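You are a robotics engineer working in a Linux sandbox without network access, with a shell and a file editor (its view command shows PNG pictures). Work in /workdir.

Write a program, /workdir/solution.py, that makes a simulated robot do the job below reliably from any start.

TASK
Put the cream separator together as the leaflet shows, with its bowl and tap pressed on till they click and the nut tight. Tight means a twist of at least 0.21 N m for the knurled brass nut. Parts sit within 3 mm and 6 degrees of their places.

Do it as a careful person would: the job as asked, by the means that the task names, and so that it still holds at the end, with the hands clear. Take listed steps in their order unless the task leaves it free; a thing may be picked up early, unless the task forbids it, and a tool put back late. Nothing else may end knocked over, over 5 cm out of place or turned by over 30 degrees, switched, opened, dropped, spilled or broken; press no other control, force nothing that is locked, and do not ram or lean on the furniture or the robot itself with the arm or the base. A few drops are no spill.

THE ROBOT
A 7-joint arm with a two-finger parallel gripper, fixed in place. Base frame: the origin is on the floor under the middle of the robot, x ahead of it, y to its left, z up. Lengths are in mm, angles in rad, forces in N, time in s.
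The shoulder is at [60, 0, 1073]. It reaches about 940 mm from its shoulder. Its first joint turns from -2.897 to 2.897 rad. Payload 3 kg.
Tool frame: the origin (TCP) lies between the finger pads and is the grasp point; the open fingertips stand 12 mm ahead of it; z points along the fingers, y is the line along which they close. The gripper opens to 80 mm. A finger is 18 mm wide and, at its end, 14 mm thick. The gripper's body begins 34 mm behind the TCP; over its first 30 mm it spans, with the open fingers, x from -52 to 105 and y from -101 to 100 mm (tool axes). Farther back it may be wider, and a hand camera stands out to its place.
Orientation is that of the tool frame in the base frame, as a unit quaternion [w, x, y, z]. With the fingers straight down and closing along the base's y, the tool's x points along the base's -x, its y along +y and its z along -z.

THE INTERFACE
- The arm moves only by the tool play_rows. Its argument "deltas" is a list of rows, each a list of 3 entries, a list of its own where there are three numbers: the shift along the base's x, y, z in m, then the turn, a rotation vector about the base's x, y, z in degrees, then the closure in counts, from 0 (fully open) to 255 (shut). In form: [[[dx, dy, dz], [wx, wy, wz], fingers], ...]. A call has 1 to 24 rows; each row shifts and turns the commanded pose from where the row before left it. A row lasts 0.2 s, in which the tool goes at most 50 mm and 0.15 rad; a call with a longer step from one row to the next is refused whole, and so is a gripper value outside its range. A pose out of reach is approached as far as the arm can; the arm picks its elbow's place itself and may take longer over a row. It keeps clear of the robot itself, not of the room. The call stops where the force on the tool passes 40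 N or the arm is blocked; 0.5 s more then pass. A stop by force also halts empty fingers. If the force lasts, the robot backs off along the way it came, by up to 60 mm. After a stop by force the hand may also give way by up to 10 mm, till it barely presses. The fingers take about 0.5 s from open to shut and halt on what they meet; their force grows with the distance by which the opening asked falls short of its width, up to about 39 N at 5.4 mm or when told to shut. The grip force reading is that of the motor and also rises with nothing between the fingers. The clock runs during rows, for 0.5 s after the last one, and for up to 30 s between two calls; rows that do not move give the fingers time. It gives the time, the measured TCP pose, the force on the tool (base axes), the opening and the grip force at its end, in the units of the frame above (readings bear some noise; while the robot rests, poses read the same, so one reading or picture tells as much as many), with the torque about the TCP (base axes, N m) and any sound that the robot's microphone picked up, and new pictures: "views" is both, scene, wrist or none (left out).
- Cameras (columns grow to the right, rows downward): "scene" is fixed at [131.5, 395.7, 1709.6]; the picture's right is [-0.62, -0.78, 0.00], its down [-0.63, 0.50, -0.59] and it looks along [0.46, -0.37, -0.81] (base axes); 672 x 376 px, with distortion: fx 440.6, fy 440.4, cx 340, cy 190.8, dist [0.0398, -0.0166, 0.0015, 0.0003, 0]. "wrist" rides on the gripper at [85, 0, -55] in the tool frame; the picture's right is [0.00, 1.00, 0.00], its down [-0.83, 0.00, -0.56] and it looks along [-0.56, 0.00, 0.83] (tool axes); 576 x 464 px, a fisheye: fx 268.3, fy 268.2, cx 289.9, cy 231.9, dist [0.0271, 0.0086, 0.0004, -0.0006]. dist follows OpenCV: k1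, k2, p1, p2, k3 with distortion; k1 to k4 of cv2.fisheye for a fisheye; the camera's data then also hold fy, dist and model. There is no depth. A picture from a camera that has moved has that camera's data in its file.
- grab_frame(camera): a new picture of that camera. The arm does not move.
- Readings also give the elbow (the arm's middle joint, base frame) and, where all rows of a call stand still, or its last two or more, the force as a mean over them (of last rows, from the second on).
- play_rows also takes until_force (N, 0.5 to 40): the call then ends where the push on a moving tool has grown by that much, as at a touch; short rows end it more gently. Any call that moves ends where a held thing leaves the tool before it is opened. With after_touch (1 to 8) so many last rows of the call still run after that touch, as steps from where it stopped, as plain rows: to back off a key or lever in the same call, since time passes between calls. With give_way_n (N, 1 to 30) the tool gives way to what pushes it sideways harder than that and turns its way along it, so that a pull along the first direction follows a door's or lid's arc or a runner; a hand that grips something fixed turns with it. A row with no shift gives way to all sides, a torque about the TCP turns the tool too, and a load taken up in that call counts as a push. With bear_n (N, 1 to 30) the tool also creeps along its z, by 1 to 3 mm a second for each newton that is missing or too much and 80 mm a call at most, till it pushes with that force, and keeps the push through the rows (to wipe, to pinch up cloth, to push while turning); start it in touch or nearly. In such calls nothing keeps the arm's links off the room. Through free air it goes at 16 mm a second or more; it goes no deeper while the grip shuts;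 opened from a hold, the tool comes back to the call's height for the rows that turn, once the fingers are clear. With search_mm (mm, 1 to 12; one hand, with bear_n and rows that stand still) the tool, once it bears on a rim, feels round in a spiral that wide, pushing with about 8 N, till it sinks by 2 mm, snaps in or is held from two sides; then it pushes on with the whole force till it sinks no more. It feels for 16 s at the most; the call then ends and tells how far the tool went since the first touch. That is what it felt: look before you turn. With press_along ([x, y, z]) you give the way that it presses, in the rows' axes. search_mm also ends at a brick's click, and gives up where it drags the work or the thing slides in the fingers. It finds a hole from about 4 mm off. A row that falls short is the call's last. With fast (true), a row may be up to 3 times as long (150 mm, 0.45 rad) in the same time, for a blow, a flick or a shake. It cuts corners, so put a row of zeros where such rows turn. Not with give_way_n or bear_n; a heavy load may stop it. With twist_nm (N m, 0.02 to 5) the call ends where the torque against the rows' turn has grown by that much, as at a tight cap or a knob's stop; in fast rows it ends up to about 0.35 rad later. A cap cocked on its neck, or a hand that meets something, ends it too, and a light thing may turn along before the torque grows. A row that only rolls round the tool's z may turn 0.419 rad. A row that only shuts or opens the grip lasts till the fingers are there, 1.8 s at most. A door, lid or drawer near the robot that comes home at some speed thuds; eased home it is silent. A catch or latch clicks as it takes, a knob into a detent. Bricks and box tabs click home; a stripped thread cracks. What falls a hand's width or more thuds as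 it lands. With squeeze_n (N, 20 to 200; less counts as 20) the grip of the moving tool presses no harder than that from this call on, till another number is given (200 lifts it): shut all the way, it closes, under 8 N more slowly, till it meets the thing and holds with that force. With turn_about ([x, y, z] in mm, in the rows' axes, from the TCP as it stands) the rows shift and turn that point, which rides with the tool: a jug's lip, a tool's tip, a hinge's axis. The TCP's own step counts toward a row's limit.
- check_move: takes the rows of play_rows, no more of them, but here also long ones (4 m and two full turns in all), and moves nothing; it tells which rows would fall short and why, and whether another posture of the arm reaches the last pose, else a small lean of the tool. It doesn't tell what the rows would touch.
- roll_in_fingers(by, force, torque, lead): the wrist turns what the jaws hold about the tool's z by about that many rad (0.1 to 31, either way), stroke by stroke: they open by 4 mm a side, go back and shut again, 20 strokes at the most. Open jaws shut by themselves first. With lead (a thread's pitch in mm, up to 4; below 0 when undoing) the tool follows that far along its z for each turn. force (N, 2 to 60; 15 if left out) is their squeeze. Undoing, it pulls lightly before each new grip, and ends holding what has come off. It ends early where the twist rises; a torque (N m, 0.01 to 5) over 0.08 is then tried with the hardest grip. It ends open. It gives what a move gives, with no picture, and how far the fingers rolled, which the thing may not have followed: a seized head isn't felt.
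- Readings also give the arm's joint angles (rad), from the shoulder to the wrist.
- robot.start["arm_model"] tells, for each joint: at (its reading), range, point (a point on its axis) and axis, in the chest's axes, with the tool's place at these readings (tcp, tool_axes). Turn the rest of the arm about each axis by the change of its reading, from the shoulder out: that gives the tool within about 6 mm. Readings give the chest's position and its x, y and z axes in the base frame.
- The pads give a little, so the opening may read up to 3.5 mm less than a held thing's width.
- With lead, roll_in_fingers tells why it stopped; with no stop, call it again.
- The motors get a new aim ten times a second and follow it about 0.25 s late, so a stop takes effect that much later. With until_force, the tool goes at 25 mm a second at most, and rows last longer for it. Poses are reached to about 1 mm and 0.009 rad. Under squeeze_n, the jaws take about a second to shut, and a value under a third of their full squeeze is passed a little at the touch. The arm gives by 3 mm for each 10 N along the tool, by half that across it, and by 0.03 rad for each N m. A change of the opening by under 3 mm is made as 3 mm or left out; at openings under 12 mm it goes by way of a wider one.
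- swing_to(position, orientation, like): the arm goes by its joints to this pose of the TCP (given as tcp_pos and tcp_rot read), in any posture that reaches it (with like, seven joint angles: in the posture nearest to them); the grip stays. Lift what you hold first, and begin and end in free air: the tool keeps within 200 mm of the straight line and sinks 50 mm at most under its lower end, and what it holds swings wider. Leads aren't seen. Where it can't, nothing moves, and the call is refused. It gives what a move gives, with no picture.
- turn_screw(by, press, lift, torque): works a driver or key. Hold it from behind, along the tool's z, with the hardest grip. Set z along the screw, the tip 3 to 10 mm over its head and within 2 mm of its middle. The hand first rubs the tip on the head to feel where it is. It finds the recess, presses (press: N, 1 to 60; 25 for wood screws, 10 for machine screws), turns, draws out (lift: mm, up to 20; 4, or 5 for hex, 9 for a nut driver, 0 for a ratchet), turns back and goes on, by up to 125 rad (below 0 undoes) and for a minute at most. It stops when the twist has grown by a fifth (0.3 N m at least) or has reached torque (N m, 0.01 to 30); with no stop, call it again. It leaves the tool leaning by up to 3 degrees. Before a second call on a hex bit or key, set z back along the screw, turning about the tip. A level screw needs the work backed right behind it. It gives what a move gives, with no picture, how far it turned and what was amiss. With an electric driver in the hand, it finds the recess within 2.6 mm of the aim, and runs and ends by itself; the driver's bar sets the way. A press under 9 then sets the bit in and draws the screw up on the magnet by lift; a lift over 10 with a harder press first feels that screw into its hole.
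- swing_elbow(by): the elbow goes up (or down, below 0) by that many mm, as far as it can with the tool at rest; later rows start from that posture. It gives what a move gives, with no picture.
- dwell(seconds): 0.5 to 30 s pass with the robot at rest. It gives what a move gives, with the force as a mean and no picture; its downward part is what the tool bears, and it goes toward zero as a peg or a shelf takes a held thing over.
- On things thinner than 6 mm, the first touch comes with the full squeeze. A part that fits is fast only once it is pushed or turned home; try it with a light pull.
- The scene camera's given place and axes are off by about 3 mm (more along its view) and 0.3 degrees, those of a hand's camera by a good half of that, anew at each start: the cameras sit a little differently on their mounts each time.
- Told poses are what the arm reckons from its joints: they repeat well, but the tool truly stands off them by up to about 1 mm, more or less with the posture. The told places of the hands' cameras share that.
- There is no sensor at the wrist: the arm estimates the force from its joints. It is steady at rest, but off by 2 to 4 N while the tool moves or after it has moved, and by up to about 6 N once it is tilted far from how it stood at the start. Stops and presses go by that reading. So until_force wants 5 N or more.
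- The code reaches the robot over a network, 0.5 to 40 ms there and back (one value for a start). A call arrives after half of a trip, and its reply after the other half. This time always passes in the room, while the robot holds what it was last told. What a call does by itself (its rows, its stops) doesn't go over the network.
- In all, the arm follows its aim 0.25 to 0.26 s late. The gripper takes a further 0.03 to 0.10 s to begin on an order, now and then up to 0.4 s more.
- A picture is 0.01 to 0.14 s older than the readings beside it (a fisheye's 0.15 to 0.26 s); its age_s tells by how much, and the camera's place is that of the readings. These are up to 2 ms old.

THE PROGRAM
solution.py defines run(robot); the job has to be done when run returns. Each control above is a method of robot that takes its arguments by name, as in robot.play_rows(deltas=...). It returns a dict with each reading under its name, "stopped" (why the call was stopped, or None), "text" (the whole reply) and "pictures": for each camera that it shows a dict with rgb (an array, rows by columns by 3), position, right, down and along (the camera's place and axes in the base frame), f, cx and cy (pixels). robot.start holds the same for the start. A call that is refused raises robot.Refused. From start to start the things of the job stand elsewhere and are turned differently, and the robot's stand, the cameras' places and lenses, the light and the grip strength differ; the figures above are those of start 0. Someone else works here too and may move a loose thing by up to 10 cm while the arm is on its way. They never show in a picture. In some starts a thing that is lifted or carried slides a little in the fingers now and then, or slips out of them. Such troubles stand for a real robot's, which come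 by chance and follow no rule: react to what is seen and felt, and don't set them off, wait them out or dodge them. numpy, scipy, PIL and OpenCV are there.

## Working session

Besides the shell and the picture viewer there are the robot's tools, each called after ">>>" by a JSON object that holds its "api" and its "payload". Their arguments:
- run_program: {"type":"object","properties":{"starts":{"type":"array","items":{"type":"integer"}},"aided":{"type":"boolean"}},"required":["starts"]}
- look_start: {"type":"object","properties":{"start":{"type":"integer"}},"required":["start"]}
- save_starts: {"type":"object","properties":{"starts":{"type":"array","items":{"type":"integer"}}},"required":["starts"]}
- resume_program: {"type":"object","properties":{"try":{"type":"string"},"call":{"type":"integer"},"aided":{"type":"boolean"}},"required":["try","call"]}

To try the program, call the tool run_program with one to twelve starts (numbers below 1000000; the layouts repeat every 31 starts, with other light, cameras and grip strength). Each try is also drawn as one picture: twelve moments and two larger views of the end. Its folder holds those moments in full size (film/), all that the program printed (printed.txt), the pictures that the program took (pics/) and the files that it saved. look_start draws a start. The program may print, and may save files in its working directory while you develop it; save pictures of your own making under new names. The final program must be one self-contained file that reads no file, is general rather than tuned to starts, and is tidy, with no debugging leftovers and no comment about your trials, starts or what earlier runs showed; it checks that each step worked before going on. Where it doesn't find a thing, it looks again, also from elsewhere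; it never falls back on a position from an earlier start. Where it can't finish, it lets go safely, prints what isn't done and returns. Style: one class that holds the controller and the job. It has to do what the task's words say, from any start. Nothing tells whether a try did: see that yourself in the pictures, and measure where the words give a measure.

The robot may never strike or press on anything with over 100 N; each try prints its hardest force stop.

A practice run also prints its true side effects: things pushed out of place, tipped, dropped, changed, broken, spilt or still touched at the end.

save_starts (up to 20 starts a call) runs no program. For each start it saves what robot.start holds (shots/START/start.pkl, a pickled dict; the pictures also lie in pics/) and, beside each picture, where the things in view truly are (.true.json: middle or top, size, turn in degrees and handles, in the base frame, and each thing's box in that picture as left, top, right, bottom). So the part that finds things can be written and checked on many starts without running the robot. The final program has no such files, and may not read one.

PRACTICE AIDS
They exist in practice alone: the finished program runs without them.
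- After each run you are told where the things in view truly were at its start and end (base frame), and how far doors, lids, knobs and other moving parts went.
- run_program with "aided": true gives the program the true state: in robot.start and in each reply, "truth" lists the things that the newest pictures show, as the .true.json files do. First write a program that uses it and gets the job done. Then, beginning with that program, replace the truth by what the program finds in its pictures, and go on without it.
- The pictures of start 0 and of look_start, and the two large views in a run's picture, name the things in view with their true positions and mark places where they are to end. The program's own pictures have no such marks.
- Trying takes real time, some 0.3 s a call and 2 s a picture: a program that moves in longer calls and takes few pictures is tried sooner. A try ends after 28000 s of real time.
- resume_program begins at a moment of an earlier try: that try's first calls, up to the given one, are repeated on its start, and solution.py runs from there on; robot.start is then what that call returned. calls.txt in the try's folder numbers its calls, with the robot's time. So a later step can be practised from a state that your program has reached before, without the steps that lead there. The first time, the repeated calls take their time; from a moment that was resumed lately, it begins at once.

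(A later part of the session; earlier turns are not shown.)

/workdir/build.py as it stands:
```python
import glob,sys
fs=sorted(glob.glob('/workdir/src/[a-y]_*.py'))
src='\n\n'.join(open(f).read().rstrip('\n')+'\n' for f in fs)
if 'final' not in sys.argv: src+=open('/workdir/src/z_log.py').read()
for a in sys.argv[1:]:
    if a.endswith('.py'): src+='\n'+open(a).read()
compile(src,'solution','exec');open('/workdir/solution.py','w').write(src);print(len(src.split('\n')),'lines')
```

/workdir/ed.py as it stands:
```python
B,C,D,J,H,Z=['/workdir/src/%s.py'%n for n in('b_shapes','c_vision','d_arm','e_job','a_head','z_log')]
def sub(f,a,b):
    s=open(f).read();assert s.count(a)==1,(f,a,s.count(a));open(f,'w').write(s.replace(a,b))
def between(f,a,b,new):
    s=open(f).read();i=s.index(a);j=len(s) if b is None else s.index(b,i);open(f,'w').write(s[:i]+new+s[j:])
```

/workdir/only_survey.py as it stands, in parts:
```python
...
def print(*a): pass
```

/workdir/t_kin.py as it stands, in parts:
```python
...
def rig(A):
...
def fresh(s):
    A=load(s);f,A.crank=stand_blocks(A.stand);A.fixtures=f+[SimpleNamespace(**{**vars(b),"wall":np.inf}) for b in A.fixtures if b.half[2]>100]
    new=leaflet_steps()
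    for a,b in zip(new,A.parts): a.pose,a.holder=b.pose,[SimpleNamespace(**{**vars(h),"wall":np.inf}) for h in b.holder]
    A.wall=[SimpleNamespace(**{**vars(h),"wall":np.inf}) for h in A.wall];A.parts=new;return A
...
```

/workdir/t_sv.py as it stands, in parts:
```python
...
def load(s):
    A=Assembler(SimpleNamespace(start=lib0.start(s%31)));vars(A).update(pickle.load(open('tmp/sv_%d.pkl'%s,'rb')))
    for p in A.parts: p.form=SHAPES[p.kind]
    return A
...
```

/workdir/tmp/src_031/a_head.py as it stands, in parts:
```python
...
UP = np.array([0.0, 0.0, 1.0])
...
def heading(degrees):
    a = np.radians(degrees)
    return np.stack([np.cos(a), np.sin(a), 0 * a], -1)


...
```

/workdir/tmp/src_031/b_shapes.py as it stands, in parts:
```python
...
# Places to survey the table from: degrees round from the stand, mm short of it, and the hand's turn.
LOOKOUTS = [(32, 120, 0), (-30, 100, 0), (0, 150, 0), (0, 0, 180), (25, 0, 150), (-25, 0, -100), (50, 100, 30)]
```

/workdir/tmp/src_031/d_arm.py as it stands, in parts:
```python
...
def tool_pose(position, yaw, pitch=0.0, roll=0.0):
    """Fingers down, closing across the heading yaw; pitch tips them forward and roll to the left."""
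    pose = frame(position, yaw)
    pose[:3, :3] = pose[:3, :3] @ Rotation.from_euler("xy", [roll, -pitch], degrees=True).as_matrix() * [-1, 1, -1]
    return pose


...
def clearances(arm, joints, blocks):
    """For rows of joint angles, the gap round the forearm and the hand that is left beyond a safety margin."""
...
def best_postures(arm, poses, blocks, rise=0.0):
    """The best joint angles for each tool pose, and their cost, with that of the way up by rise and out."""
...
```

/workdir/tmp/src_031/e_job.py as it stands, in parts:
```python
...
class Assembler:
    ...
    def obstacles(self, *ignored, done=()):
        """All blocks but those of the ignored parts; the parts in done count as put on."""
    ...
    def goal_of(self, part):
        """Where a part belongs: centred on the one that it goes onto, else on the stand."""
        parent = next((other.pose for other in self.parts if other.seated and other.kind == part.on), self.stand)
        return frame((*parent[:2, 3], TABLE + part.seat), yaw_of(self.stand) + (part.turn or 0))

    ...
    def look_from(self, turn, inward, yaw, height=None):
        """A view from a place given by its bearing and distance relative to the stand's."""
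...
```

View /workdir/runs/031_start3120/film.png

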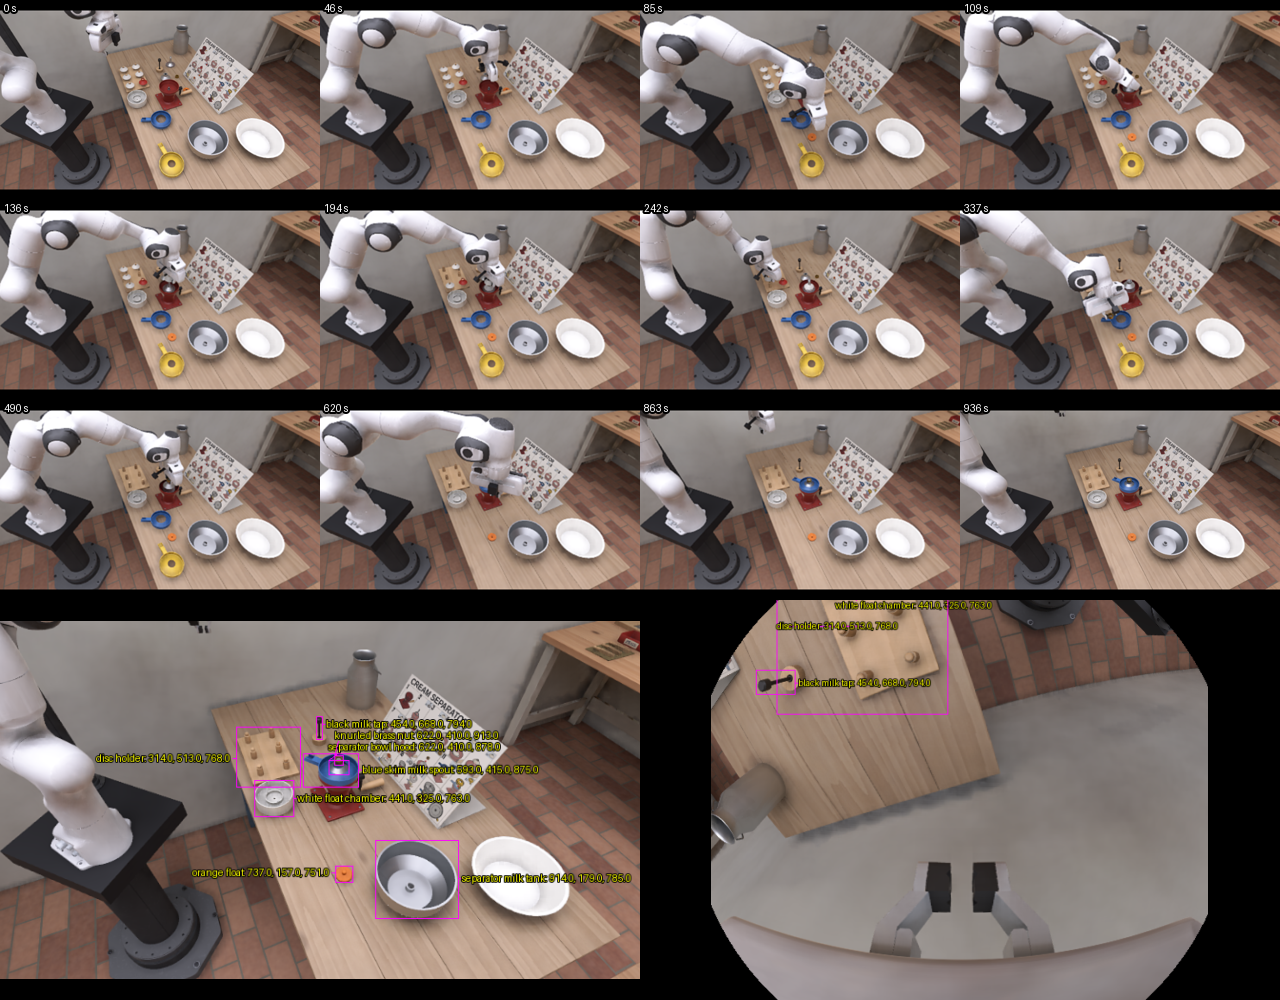

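```bash
cd /workdir && ls runs/031_start3120/pics | grep png | awk -F_ '$1>270 && $1<320' | tr '\n' ' '; sed -n 250,272p runs/031_start3120/calls.txt | tr '\n' ';'; echo; python3 - <<'E'
import glob,json
for f in sorted(glob.glob('runs/031_start3120/pics/*_wrist.json')):
    n=int(f.split('/')[-1][:3])
    if 285<n<322:
        j=json.load(open(f));print(n,{k:v for k,v in j.items() if k in('position','time_s','along')})
E
```

```text
279_wrist.png 283_wrist.png 287_wrist.png 293_wrist.png 298_wrist.png 303_wrist.png 307_wrist.png 312_wrist.png 315_wrist.png 317_wrist.png 319_wrist.png 250 553.7 s swing_to;251 554.4 s play_rows;252 557.3 s play_rows;253 558.0 s play_rows;254 558.9 s play_rows;255 560.6 s play_rows;256 562.0 s play_rows;257 563.1 s play_rows;258 563.8 s play_rows;259 566.3 s play_rows;260 567.6 s play_rows;261 570.0 s swing_to;262 572.1 s play_rows;263 572.8 s play_rows;264 575.3 s play_rows;265 576.3 s play_rows;266 579.4 s play_rows;267 580.1 s play_rows;268 581.8 s play_rows;269 582.5 s play_rows;270 583.4 s play_rows;271 586.3 s swing_to;272 587.0 s play_rows;
287 {'position': [542.3, 204.6, 867.6], 'along': [0.5406, -0.1536, -0.8271]}
293 {'position': [523.9, 434.3, 968.1], 'along': [0.3628, -0.4189, -0.8324]}
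298 {'position': [524.9, 434.7, 986.5], 'along': [0.3674, -0.4261, -0.8267]}
303 {'position': [728.9, 94.9, 868.2], 'along': [0.0006, -0.561, -0.8278]}
307 {'position': [730.5, 95.2, 867.6], 'along': [-0.0109, -0.5614, -0.8275]}
312 {'position': [244.0, 456.0, 1135.2], 'along': [0.2082, 0.5243, -0.8257]}
315 {'position': [568.4, 55.0, 1134.7], 'along': [0.5627, 0.0637, -0.8242]}
317 {'position': [432.2, 272.2, 1135.0], 'along': [0.4573, 0.335, -0.8238]}
319 {'position': [691.8, 461.0, 1134.5], 'along': [-0.455, -0.3311, -0.8267]}
321 {'position': [468.7, 654.1, 1135.1], 'along': [-0.4795, -0.2904, -0.8281]}
```

```bash
cd /workdir && python3 - <<'E'
from PIL import Image, ImageDraw
ims=[]
for n in (303,307,312,315):
    im=Image.open('runs/031_start3120/pics/%d_wrist.png'%n).convert('RGB').resize((480,387));ImageDraw.Draw(im).text((4,4),str(n),fill=(255,255,0));ims.append(im)
W=Image.new('RGB',(960,774))
for i,im in enumerate(ims): W.paste(im,(480*(i%2),387*(i//2)))
W.save('tmp/a.png')
E
```

```text
(no output)
```

View /workdir/tmp/a.png

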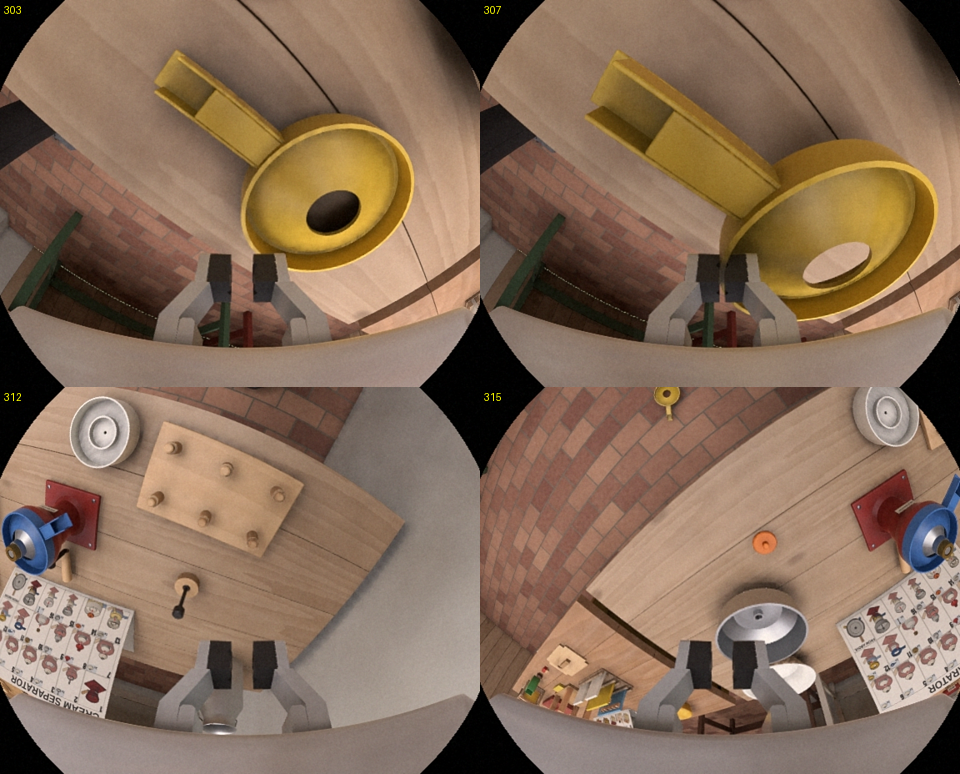

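```bash
cd /workdir && cat kin.sh; cat t_kin.py | cut -c1-260; W=200; awk '/^install yellow/{c=1} /^lower yellow/{c=0} c' runs/026_start20/log.txt | cut -c1-190
```

```text
f=${F:-t_kin.py}; a=("$@"); x=(); y=(); for i in "${!a[@]}"; do if ((i%2)); then y+=("${a[i]}"); else x+=("${a[i]}"); fi; done
python3 $f "${x[@]}" > tmp/k0.txt 2>&1 & python3 $f "${y[@]}" > tmp/k1.txt 2>&1; wait; sort -n tmp/k0.txt tmp/k1.txt | cut -c1-${W:-260}
from t_sv import *
import dev, copy, io, contextlib
G=Assembler.run.__globals__
class Refused(Exception): pass
class Fake:
    Refused=Refused
    def __init__(s,A): s.A=A;s.q=A.joints();s.w=80;s.L=[];s.worst=(99,'');s.room=(9,'');s.tip=(99,'');s.what='';s.travelling=False;s.T=forward(A.arm,s.q[None])[0][0];s.motion=0
    def reply(s,text='',stopped=None):
        T=forward(s.A.arm,s.q[None])[0][0]
        return {'tcp_pos':T[:3,3].tolist(),'tcp_rot':np.roll(Rotation.from_matrix(T[:3,:3]).as_quat(),1).tolist(),'joint angles':s.q.tolist(),'gripper_width':s.w,'text':text,'stopped':stopped,'contact_force':[0,0,0]}
    def check(s,path):
        A=s.A;narrow=[o for o in A.parts if o.seated and o.form.radius<40 and not s.travelling];bl=A.obstacles(A.held,s.part,*narrow)
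        g=clearances(A.arm,path,bl).min();s.worst=min(s.worst,(g,s.what+('/t' if s.travelling else '')));s.room=min(s.room,(room_left(A.arm,path).min(),s.what))
        s.motion+=np.abs(np.diff(path,axis=0)).max(1).sum()
        if s.travelling:
            tips=finger_balls(A.opening)
            if A.held: tips=np.vstack([tips,part_balls(A.held.form,A.hold)])
            s.tip=min(s.tip,(ball_gaps(forward(A.arm,path)[0],tips,A.obstacles(A.held,*([s.last] if s.last else []))).min(),s.what))
    def play_rows(s,deltas,**k):
        path=[s.q]
        for d,w,g in [(np.array(d)/3,np.array(w)/3,g) for d,w,g in deltas for _ in range(3)]:
            T=s.T.copy();T[:3,3]+=1000*np.array(d);T[:3,:3]=Rotation.from_rotvec(w,degrees=True).as_matrix()@T[:3,:3]
            q=s.q[None]
            for _ in range(4): q,ok=nudged(s.A.arm,q,T[None])
            if not ok[0] or room_left(s.A.arm,q)[0]<-0.001:
                s.L.append('REACH(%s)'%s.what);s.T=forward(s.A.arm,s.q[None])[0][0];return s.reply('out of reach')
            s.q=q[0];s.T=T;path.append(s.q)
        s.w=80*(1-g/255) if g<255 else s.part.grip.width
        s.check(np.array(path));return s.reply()
    def swing_to(s,position,orientation,like):
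        T=frame(position);T[:3,:3]=Rotation.from_quat(np.roll(orientation,-1)).as_matrix();q=np.array([like])
        for _ in range(6): q,ok=nudged(s.A.arm,q,T[None])
        if not ok[0] or room_left(s.A.arm,q)[0]<0: s.L.append('REFUSED(%s)'%s.what);raise Refused()
        s.check(np.linspace(s.q,q[0],30));s.q=q[0];s.T=T;return s.reply()
def rig(A):
    A.reading=dict(A.reading);A.reading['joint angles']=best_postures(A.arm,tool_pose((450,0,1080),0)[None],[])[0][0].tolist()
    R=A.robot=Fake(A);A.reading=R.reply();A.aim=A.tool();R.last=None
    A.look=lambda wide=False:SimpleNamespace(position=placed(A.tool(),np.array([85,0,-55.])));A.measure_held=lambda:0;A.press_home=A.tighten=lambda:True;A.find_parts=lambda:0
    def sits(p,goal,slack=0): p.pose=goal;R.last=p;return True
    A.sits=sits
    def touch(pose,step=4): A.move(pose,20);return 0
    A.touch=touch
    tr,cg,pk,sa=A.travel,A.choose_grasp,A.pick,A.set_aside
    def travel(*a):
        R.travelling=True
        try: tr(*a)
        finally: R.travelling=False
    def pick(p,for_good=True):
        R.part=p;R.what='pick '+p.kind;A.grip(p.grip.opening);g,j,c=cg(p,for_good)
        if c>60 or not for_good: R.L.append('%s%s@%s c%.0f t%.0f'%('' if for_good else '*',p.kind,placed(np.linalg.inv(A.stand),p.pose[:3,3])[:2].round().astype(int).tolist(),c,np.degrees(np.arcsin(-g[2,0]))))
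        pk(p,for_good);R.what='carry '+p.kind
    def set_aside(p): sa(p);R.last=p;R.L.append('->%s'%placed(np.linalg.inv(A.stand),p.pose[:3,3])[:2].round().astype(int).tolist())
    A.travel=travel;A.pick=pick;A.set_aside=set_aside;return R
def fresh(s):
    A=load(s);f,A.crank=stand_blocks(A.stand);A.fixtures=f+[SimpleNamespace(**{**vars(b),"wall":np.inf}) for b in A.fixtures if b.half[2]>100]
    new=leaflet_steps()
    for a,b in zip(new,A.parts): a.pose,a.holder=b.pose,[SimpleNamespace(**{**vars(h),"wall":np.inf}) for h in b.holder]
    A.wall=[SimpleNamespace(**{**vars(h),"wall":np.inf}) for h in A.wall];A.parts=new;return A
def play(A,name):
    t0=time.time();R=rig(A);G['refit']=lambda v,f,p,play=3:(1,p);out=io.StringIO()
    with contextlib.redirect_stdout(out):
        try:
            for p in A.parts: R.part=p;A.install(p)
        except RuntimeError as e: R.L.append('FAILED %s'%e)
    print(name,'%.0fs'%(time.time()-t0),'arm %.0f %s | tips %.0f %s | room %.2f %s | motion %.0f |'%(*R.worst,*R.tip,*R.room,R.motion),' '.join(R.L[:14]),out.getvalue().split('\n')[0],flush=True)
if __name__=='__main__':
  for s in map(int,sys.argv[1:]): play(fresh(s),s)
install yellow spout
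 grasp yellow spout cost 0 tilt 0 q [0.01, 0.8, 0.0, 1.7, -0.0, 0.64, 1.58]
 grasp yellow spout cost 0 tilt 0 q [0.01, 0.8, 0.0, 1.7, -0.0, 0.64, 1.58]
pick yellow spout
   255 578.9 play_1 [579.6, 370.5, 934.0] F[0.0, 1.5, -0.3] Tz0.03 w8.6 g0 q[0.61, 0.42, 0.01, 1.87, 0.0, 0.84, 1.45] 
 grasp yellow spout cost 0 tilt 0 q [0.01, 0.8, 0.0, 1.7, -0.0, 0.64, 1.58]
   256 580.2 play_1 [579.6, 370.2, 963.5] F[-0.4, 0.8, -0.3] Tz0.04 w8.6 g0 q[0.61, 0.37, 0.01, 1.85, 0.0, 0.91, 1.45] 
   257 582.6 swing [727.6, 9.2, 964.4] F[0.4, 0.6, 0.3] Tz0.02 w8.6 g0 q[0.02, 0.47, -0.0, 1.7, 0.0, 0.98, 1.58] 
   258 584.7 play_4 [727.0, 9.1, 813.5] F[-0.2, 0.1, -0.9] Tz0.07 w8.6 g0 q[0.03, 0.71, -0.01, 1.73, 0.02, 0.7, 1.57] 
   259 585.4 play_1 [727.0, 9.1, 813.5] F[-0.2, 0.0, -0.9] Tz0.06 w8.6 g0 q[0.03, 0.71, -0.01, 1.73, 0.02, 0.7, 1.57] 
 fit ['yellow spout'] held n259 0.90 at [787.6   8.8 740. ] d [ 1.  -0.1  0. ] rot [0. 0. 0.] tilt 0.0
 fit ['yellow spout']  n259 0.91 at [787.5   8.7 740. ] d [-0.1 -0.1  0. ] rot [0.  0.  0.6] tilt 0.0
take yellow spout
   260 586.3 play_1 [728.3, 8.2, 812.9] F[-0.8, 0.1, -0.6] Tz0.01 w8.6 g0 q[0.02, 0.71, -0.01, 1.73, 0.01, 0.71, 1.56] 
   261 588.6 play_9 [728.2, 8.1, 770.0] F[-0.5, 0.6, 0.8] Tz0.17 w8.6 g0 q[0.03, 0.8, -0.02, 1.7, 0.02, 0.65, 1.56] 
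   262 589.6 play_1 [728.1, 8.2, 770.0] F[-0.6, 0.7, 0.7] Tz0.19 w2.3 g39 q[0.02, 0.8, -0.01, 1.7, 0.02, 0.65, 1.56] 
   263 592.3 play_3 [728.3, 7.9, 812.4] F[0.7, 0.8, -2.6] Tz-0.02 w2.2 g39 q[0.03, 0.71, -0.02, 1.72, 0.02, 0.71, 1.56] 
   264 593.0 play_1 [728.5, 7.9, 812.4] F[0.4, 0.7, -2.4] Tz-0.02 w2.2 g38 q[0.03, 0.71, -0.02, 1.72, 0.02, 0.71, 1.56] 
 fit ['yellow spout'] held n264 0.87 at [787.3   6.8 782. ] d [ 1.4 -0.6 -0.3] rot [ 0.3 -0.3 -2.2] tilt 0.5
 fit ['yellow spout'] held n264 0.87 at [787.3   6.9 782. ] d [ 1.4 -0.6 -0.3] rot [ 0.3 -0.3 -2.2] tilt 0.5
seat yellow spout
   265 594.8 play_5 [728.9, 8.4, 997.3] F[0.3, 0.7, -1.6] Tz0.03 w2.2 g39 q[0.05, 0.44, -0.04, 1.66, 0.02, 1.05, 1.56] 
   266 598.1 swing [667.6, 373.7, 998.8] F[0.6, 0.7, -1.3] Tz0.15 w2.2 g39 q[0.53, 0.58, 0.03, 1.42, -0.02, 1.14, -0.35] 
   267 598.9 play_1 [668.2, 373.4, 969.8] F[-0.1, 0.2, -0.5] Tz0.02 w2.2 g39 q[0.53, 0.61, 0.03, 1.46, -0.03, 1.08, -0.35] 
```

```bash
cd /workdir && head -12 t_sv.py | cut -c1-200; cat > t_lo.py <<'E'
from t_kin import *
for s in range(31):
    A=fresh(s); sh=A.arm.points[0]*(1,1,0); x,y,_=A.stand[:3,3]-sh; out=[]
    for turn,inward,yaw in LOOKOUTS:
        b=np.degrees(np.arctan2(y,x))+turn
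        row=[]
        for h in (1080,1135):
            P=tool_pose(sh+max(np.hypot(x,y)-inward,380)*heading(b)+h*UP,b+yaw)
            j,c=best_postures(A.arm,P[None],A.obstacles())
            row.append(clearances(A.arm,j,A.wall)[0])
        out.append('%4.0f'%min(row))
    print(s,' '.join(out))
E
python3 t_lo.py 2>&1 | tail -32
```

```text
from vf import *
NM={'white cone disc':'white disc','red top disc':'red disc','separator bowl hood':'hood','blue skim milk spout':'blue spout','yellow cream spout':'yellow spout','white float chamber':'chamber','orang
def offline(s,run=None):
    run=run or [r for r in ('018_start%d'%s,'017_start%d'%s,'014_start%d'%s) if os.path.exists('runs/'+r)][0]
    V,F=load_run(run);ns=sorted(V);A=Assembler(SimpleNamespace(start=lib0.start(s%31)));it=iter(ns)
    def lf(*a):
        v=getview(run,V,next(it));v.wide=True;v.wood=A.wood;return v
    A.look_from=lf;A.survey();return A,len(ns)-len(list(it))
def load(s):
    A=Assembler(SimpleNamespace(start=lib0.start(s%31)));vars(A).update(pickle.load(open('tmp/sv_%d.pkl'%s,'rb')))
    for p in A.parts: p.form=SHAPES[p.kind]
    return A
0  187  366  366  366  203  366   74
1  194  366  366  366  233  366   60
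2  206  366  365  366  227  366  105
3  259  366  366  366  281  366  159
4  137  366  322  366  174  366   16
5  320  366  366  366  311  366  230
6  356  366  366  366  287  366  305
7  158  366  366  366  166  366   41
8  240  366  366  366  231  366  151
9  284  366  366  366  245  366  203
10  141  366  326  366  178  366   20
11  164  366  366  366  183  366   47
12  325  366  366  366  286  366  244
13  209  366  366  366  229  366   92
14  354  366  366  366  287  366  321
15  366  366  366  366  336  366  366
16  255  366  366  366  217  366  175
17  106  366  310  349  142  366  -22
18  366  366  366  366  340  366  366
19  366  366  366  366  366  366  366
20  100  366  355  366  119  366  -17
21  172  366  366  366  176  366   67
22  248  366  366  366  209  366  168
23  117  366  366  366  136  366   -0
24  305  366  366  366  236  366  254
25  187  366  366  366  198  366   85
26  339  366  366  366  288  366  271
27  152  366  349  366  163  366   51
28  366  366  366  366  316  366  303
29  241  366  366  366  202  366  162
30  192  366  366  366  204  366   90
```

```bash
cd /workdir && python3 - <<'E'
import sys; sys.path.insert(0,'/workdir')
from ed import *
sub(B,"(50, 100, 30)]","(42, 150, 30)]")
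E
python3 build.py && python3 t_lo.py 2>&1 | awk '{print $NF}' | sort -n | head -5 | tr '\n' ' '; cat > t_lo2.py <<'E'
from t_kin import *
for s in map(int,sys.argv[1:]):
    out=[]
    for n in (0,9,14):
        A=fresh(s);R=rig(A);R.part=A.parts[-1];R.what='look'
        for p in A.parts[:n]: p.pose=A.goal_of(p);p.seated=True
        for place in LOOKOUTS*2: A.look_from(*place)
        out.append('arm %.0f tips %.0f room %.2f %s'%(R.worst[0],R.tip[0],R.room[0],R.L))
    print(s,' | '.join(out),flush=True)
E
F=t_lo2.py bash kin.sh $(seq 0 30)
```

```text
1462 lines
50 59 75 84 88 0 arm 99 tips 99 room 0.33 [] | arm 99 tips 99 room 0.33 [] | arm 99 tips 88 room 0.33 []
1 arm 99 tips 99 room 0.33 [] | arm 99 tips 99 room 0.33 [] | arm 99 tips 88 room 0.33 []
2 arm 99 tips 99 room 0.33 [] | arm 99 tips 99 room 0.33 [] | arm 97 tips 69 room 0.33 []
3 arm 99 tips 99 room 0.33 [] | arm 99 tips 99 room 0.33 [] | arm 97 tips 69 room 0.33 []
4 arm 84 tips 99 room 0.33 [] | arm 84 tips 99 room 0.33 [] | arm 84 tips 88 room 0.33 []
5 arm 99 tips 99 room 0.33 [] | arm 99 tips 99 room 0.33 [] | arm 99 tips 80 room 0.33 []
6 arm 99 tips 99 room 0.33 [] | arm 99 tips 99 room 0.33 [] | arm 73 tips 42 room 0.33 []
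7 arm 99 tips 99 room 0.33 [] | arm 99 tips 99 room 0.33 [] | arm 99 tips 88 room 0.33 []
8 arm 99 tips 99 room 0.33 [] | arm 99 tips 99 room 0.33 [] | arm 99 tips 80 room 0.33 []
9 arm 99 tips 99 room 0.33 [] | arm 99 tips 99 room 0.33 [] | arm 99 tips 82 room 0.33 []
10 arm 88 tips 99 room 0.33 [] | arm 88 tips 99 room 0.33 [] | arm 88 tips 88 room 0.33 []
11 arm 99 tips 99 room 0.33 [] | arm 99 tips 99 room 0.33 [] | arm 99 tips 88 room 0.33 []
12 arm 99 tips 99 room 0.33 [] | arm 99 tips 99 room 0.33 [] | arm 99 tips 82 room 0.33 []
13 arm 99 tips 99 room 0.33 [] | arm 99 tips 99 room 0.33 [] | arm 99 tips 88 room 0.33 []
14 arm 99 tips 99 room 0.33 [] | arm 99 tips 99 room 0.33 [] | arm 76 tips 61 room 0.33 []
15 arm 99 tips 99 room 0.33 [] | arm 99 tips 99 room 0.33 [] | arm 76 tips 61 room 0.33 []
16 arm 99 tips 99 room 0.33 [] | arm 99 tips 99 room 0.33 [] | arm 99 tips 82 room 0.33 []
17 arm 50 tips 99 room 0.33 [] | arm 50 tips 99 room 0.33 [] | arm 50 tips 88 room 0.33 []
18 arm 99 tips 99 room 0.33 [] | arm 99 tips 99 room 0.33 [] | arm 76 tips 61 room 0.33 []
19 arm 99 tips 99 room 0.33 [] | arm 99 tips 99 room 0.33 [] | arm 90 tips 57 room 0.33 []
20 arm 59 tips 99 room 0.33 [] | arm 59 tips 99 room 0.33 [] | arm 59 tips 88 room 0.33 []
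21 arm 99 tips 99 room 0.33 [] | arm 99 tips 99 room 0.33 [] | arm 99 tips 88 room 0.33 []
22 arm 99 tips 99 room 0.33 [] | arm 99 tips 99 room 0.33 [] | arm 99 tips 82 room 0.33 []
23 arm 75 tips 99 room 0.33 [] | arm 75 tips 99 room 0.33 [] | arm 75 tips 88 room 0.33 []
24 arm 99 tips 99 room 0.33 [] | arm 99 tips 99 room 0.33 [] | arm 73 tips 42 room 0.33 []
25 arm 99 tips 99 room 0.33 [] | arm 99 tips 99 room 0.33 [] | arm 99 tips 83 room 0.33 []
26 arm 99 tips 99 room 0.33 [] | arm 99 tips 99 room 0.33 [] | arm 78 tips 48 room 0.33 []
27 arm 99 tips 99 room 0.33 [] | arm 99 tips 99 room 0.33 [] | arm 99 tips 82 room 0.33 []
28 arm 99 tips 99 room 0.33 [] | arm 99 tips 99 room 0.33 [] | arm 98 tips 81 room 0.33 []
29 arm 99 tips 99 room 0.33 [] | arm 99 tips 99 room 0.33 [] | arm 99 tips 82 room 0.33 []
30 arm 99 tips 99 room 0.33 [] | arm 99 tips 99 room 0.33 [] | arm 99 tips 82 room 0.33 []
```

```bash
cd /workdir && python3 build.py final && cp -r src tmp/src_032 && cp solution.py tmp/solution_032.py && diff tmp/solution_031.py solution.py
```

```text
1401 lines
245c245
< LOOKOUTS = [(32, 120, 0), (-30, 100, 0), (0, 150, 0), (0, 0, 180), (25, 0, 150), (-25, 0, -100), (50, 100, 30)]
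---
> LOOKOUTS = [(32, 120, 0), (-30, 100, 0), (0, 150, 0), (0, 0, 180), (25, 0, 150), (-25, 0, -100), (42, 150, 30)]
```

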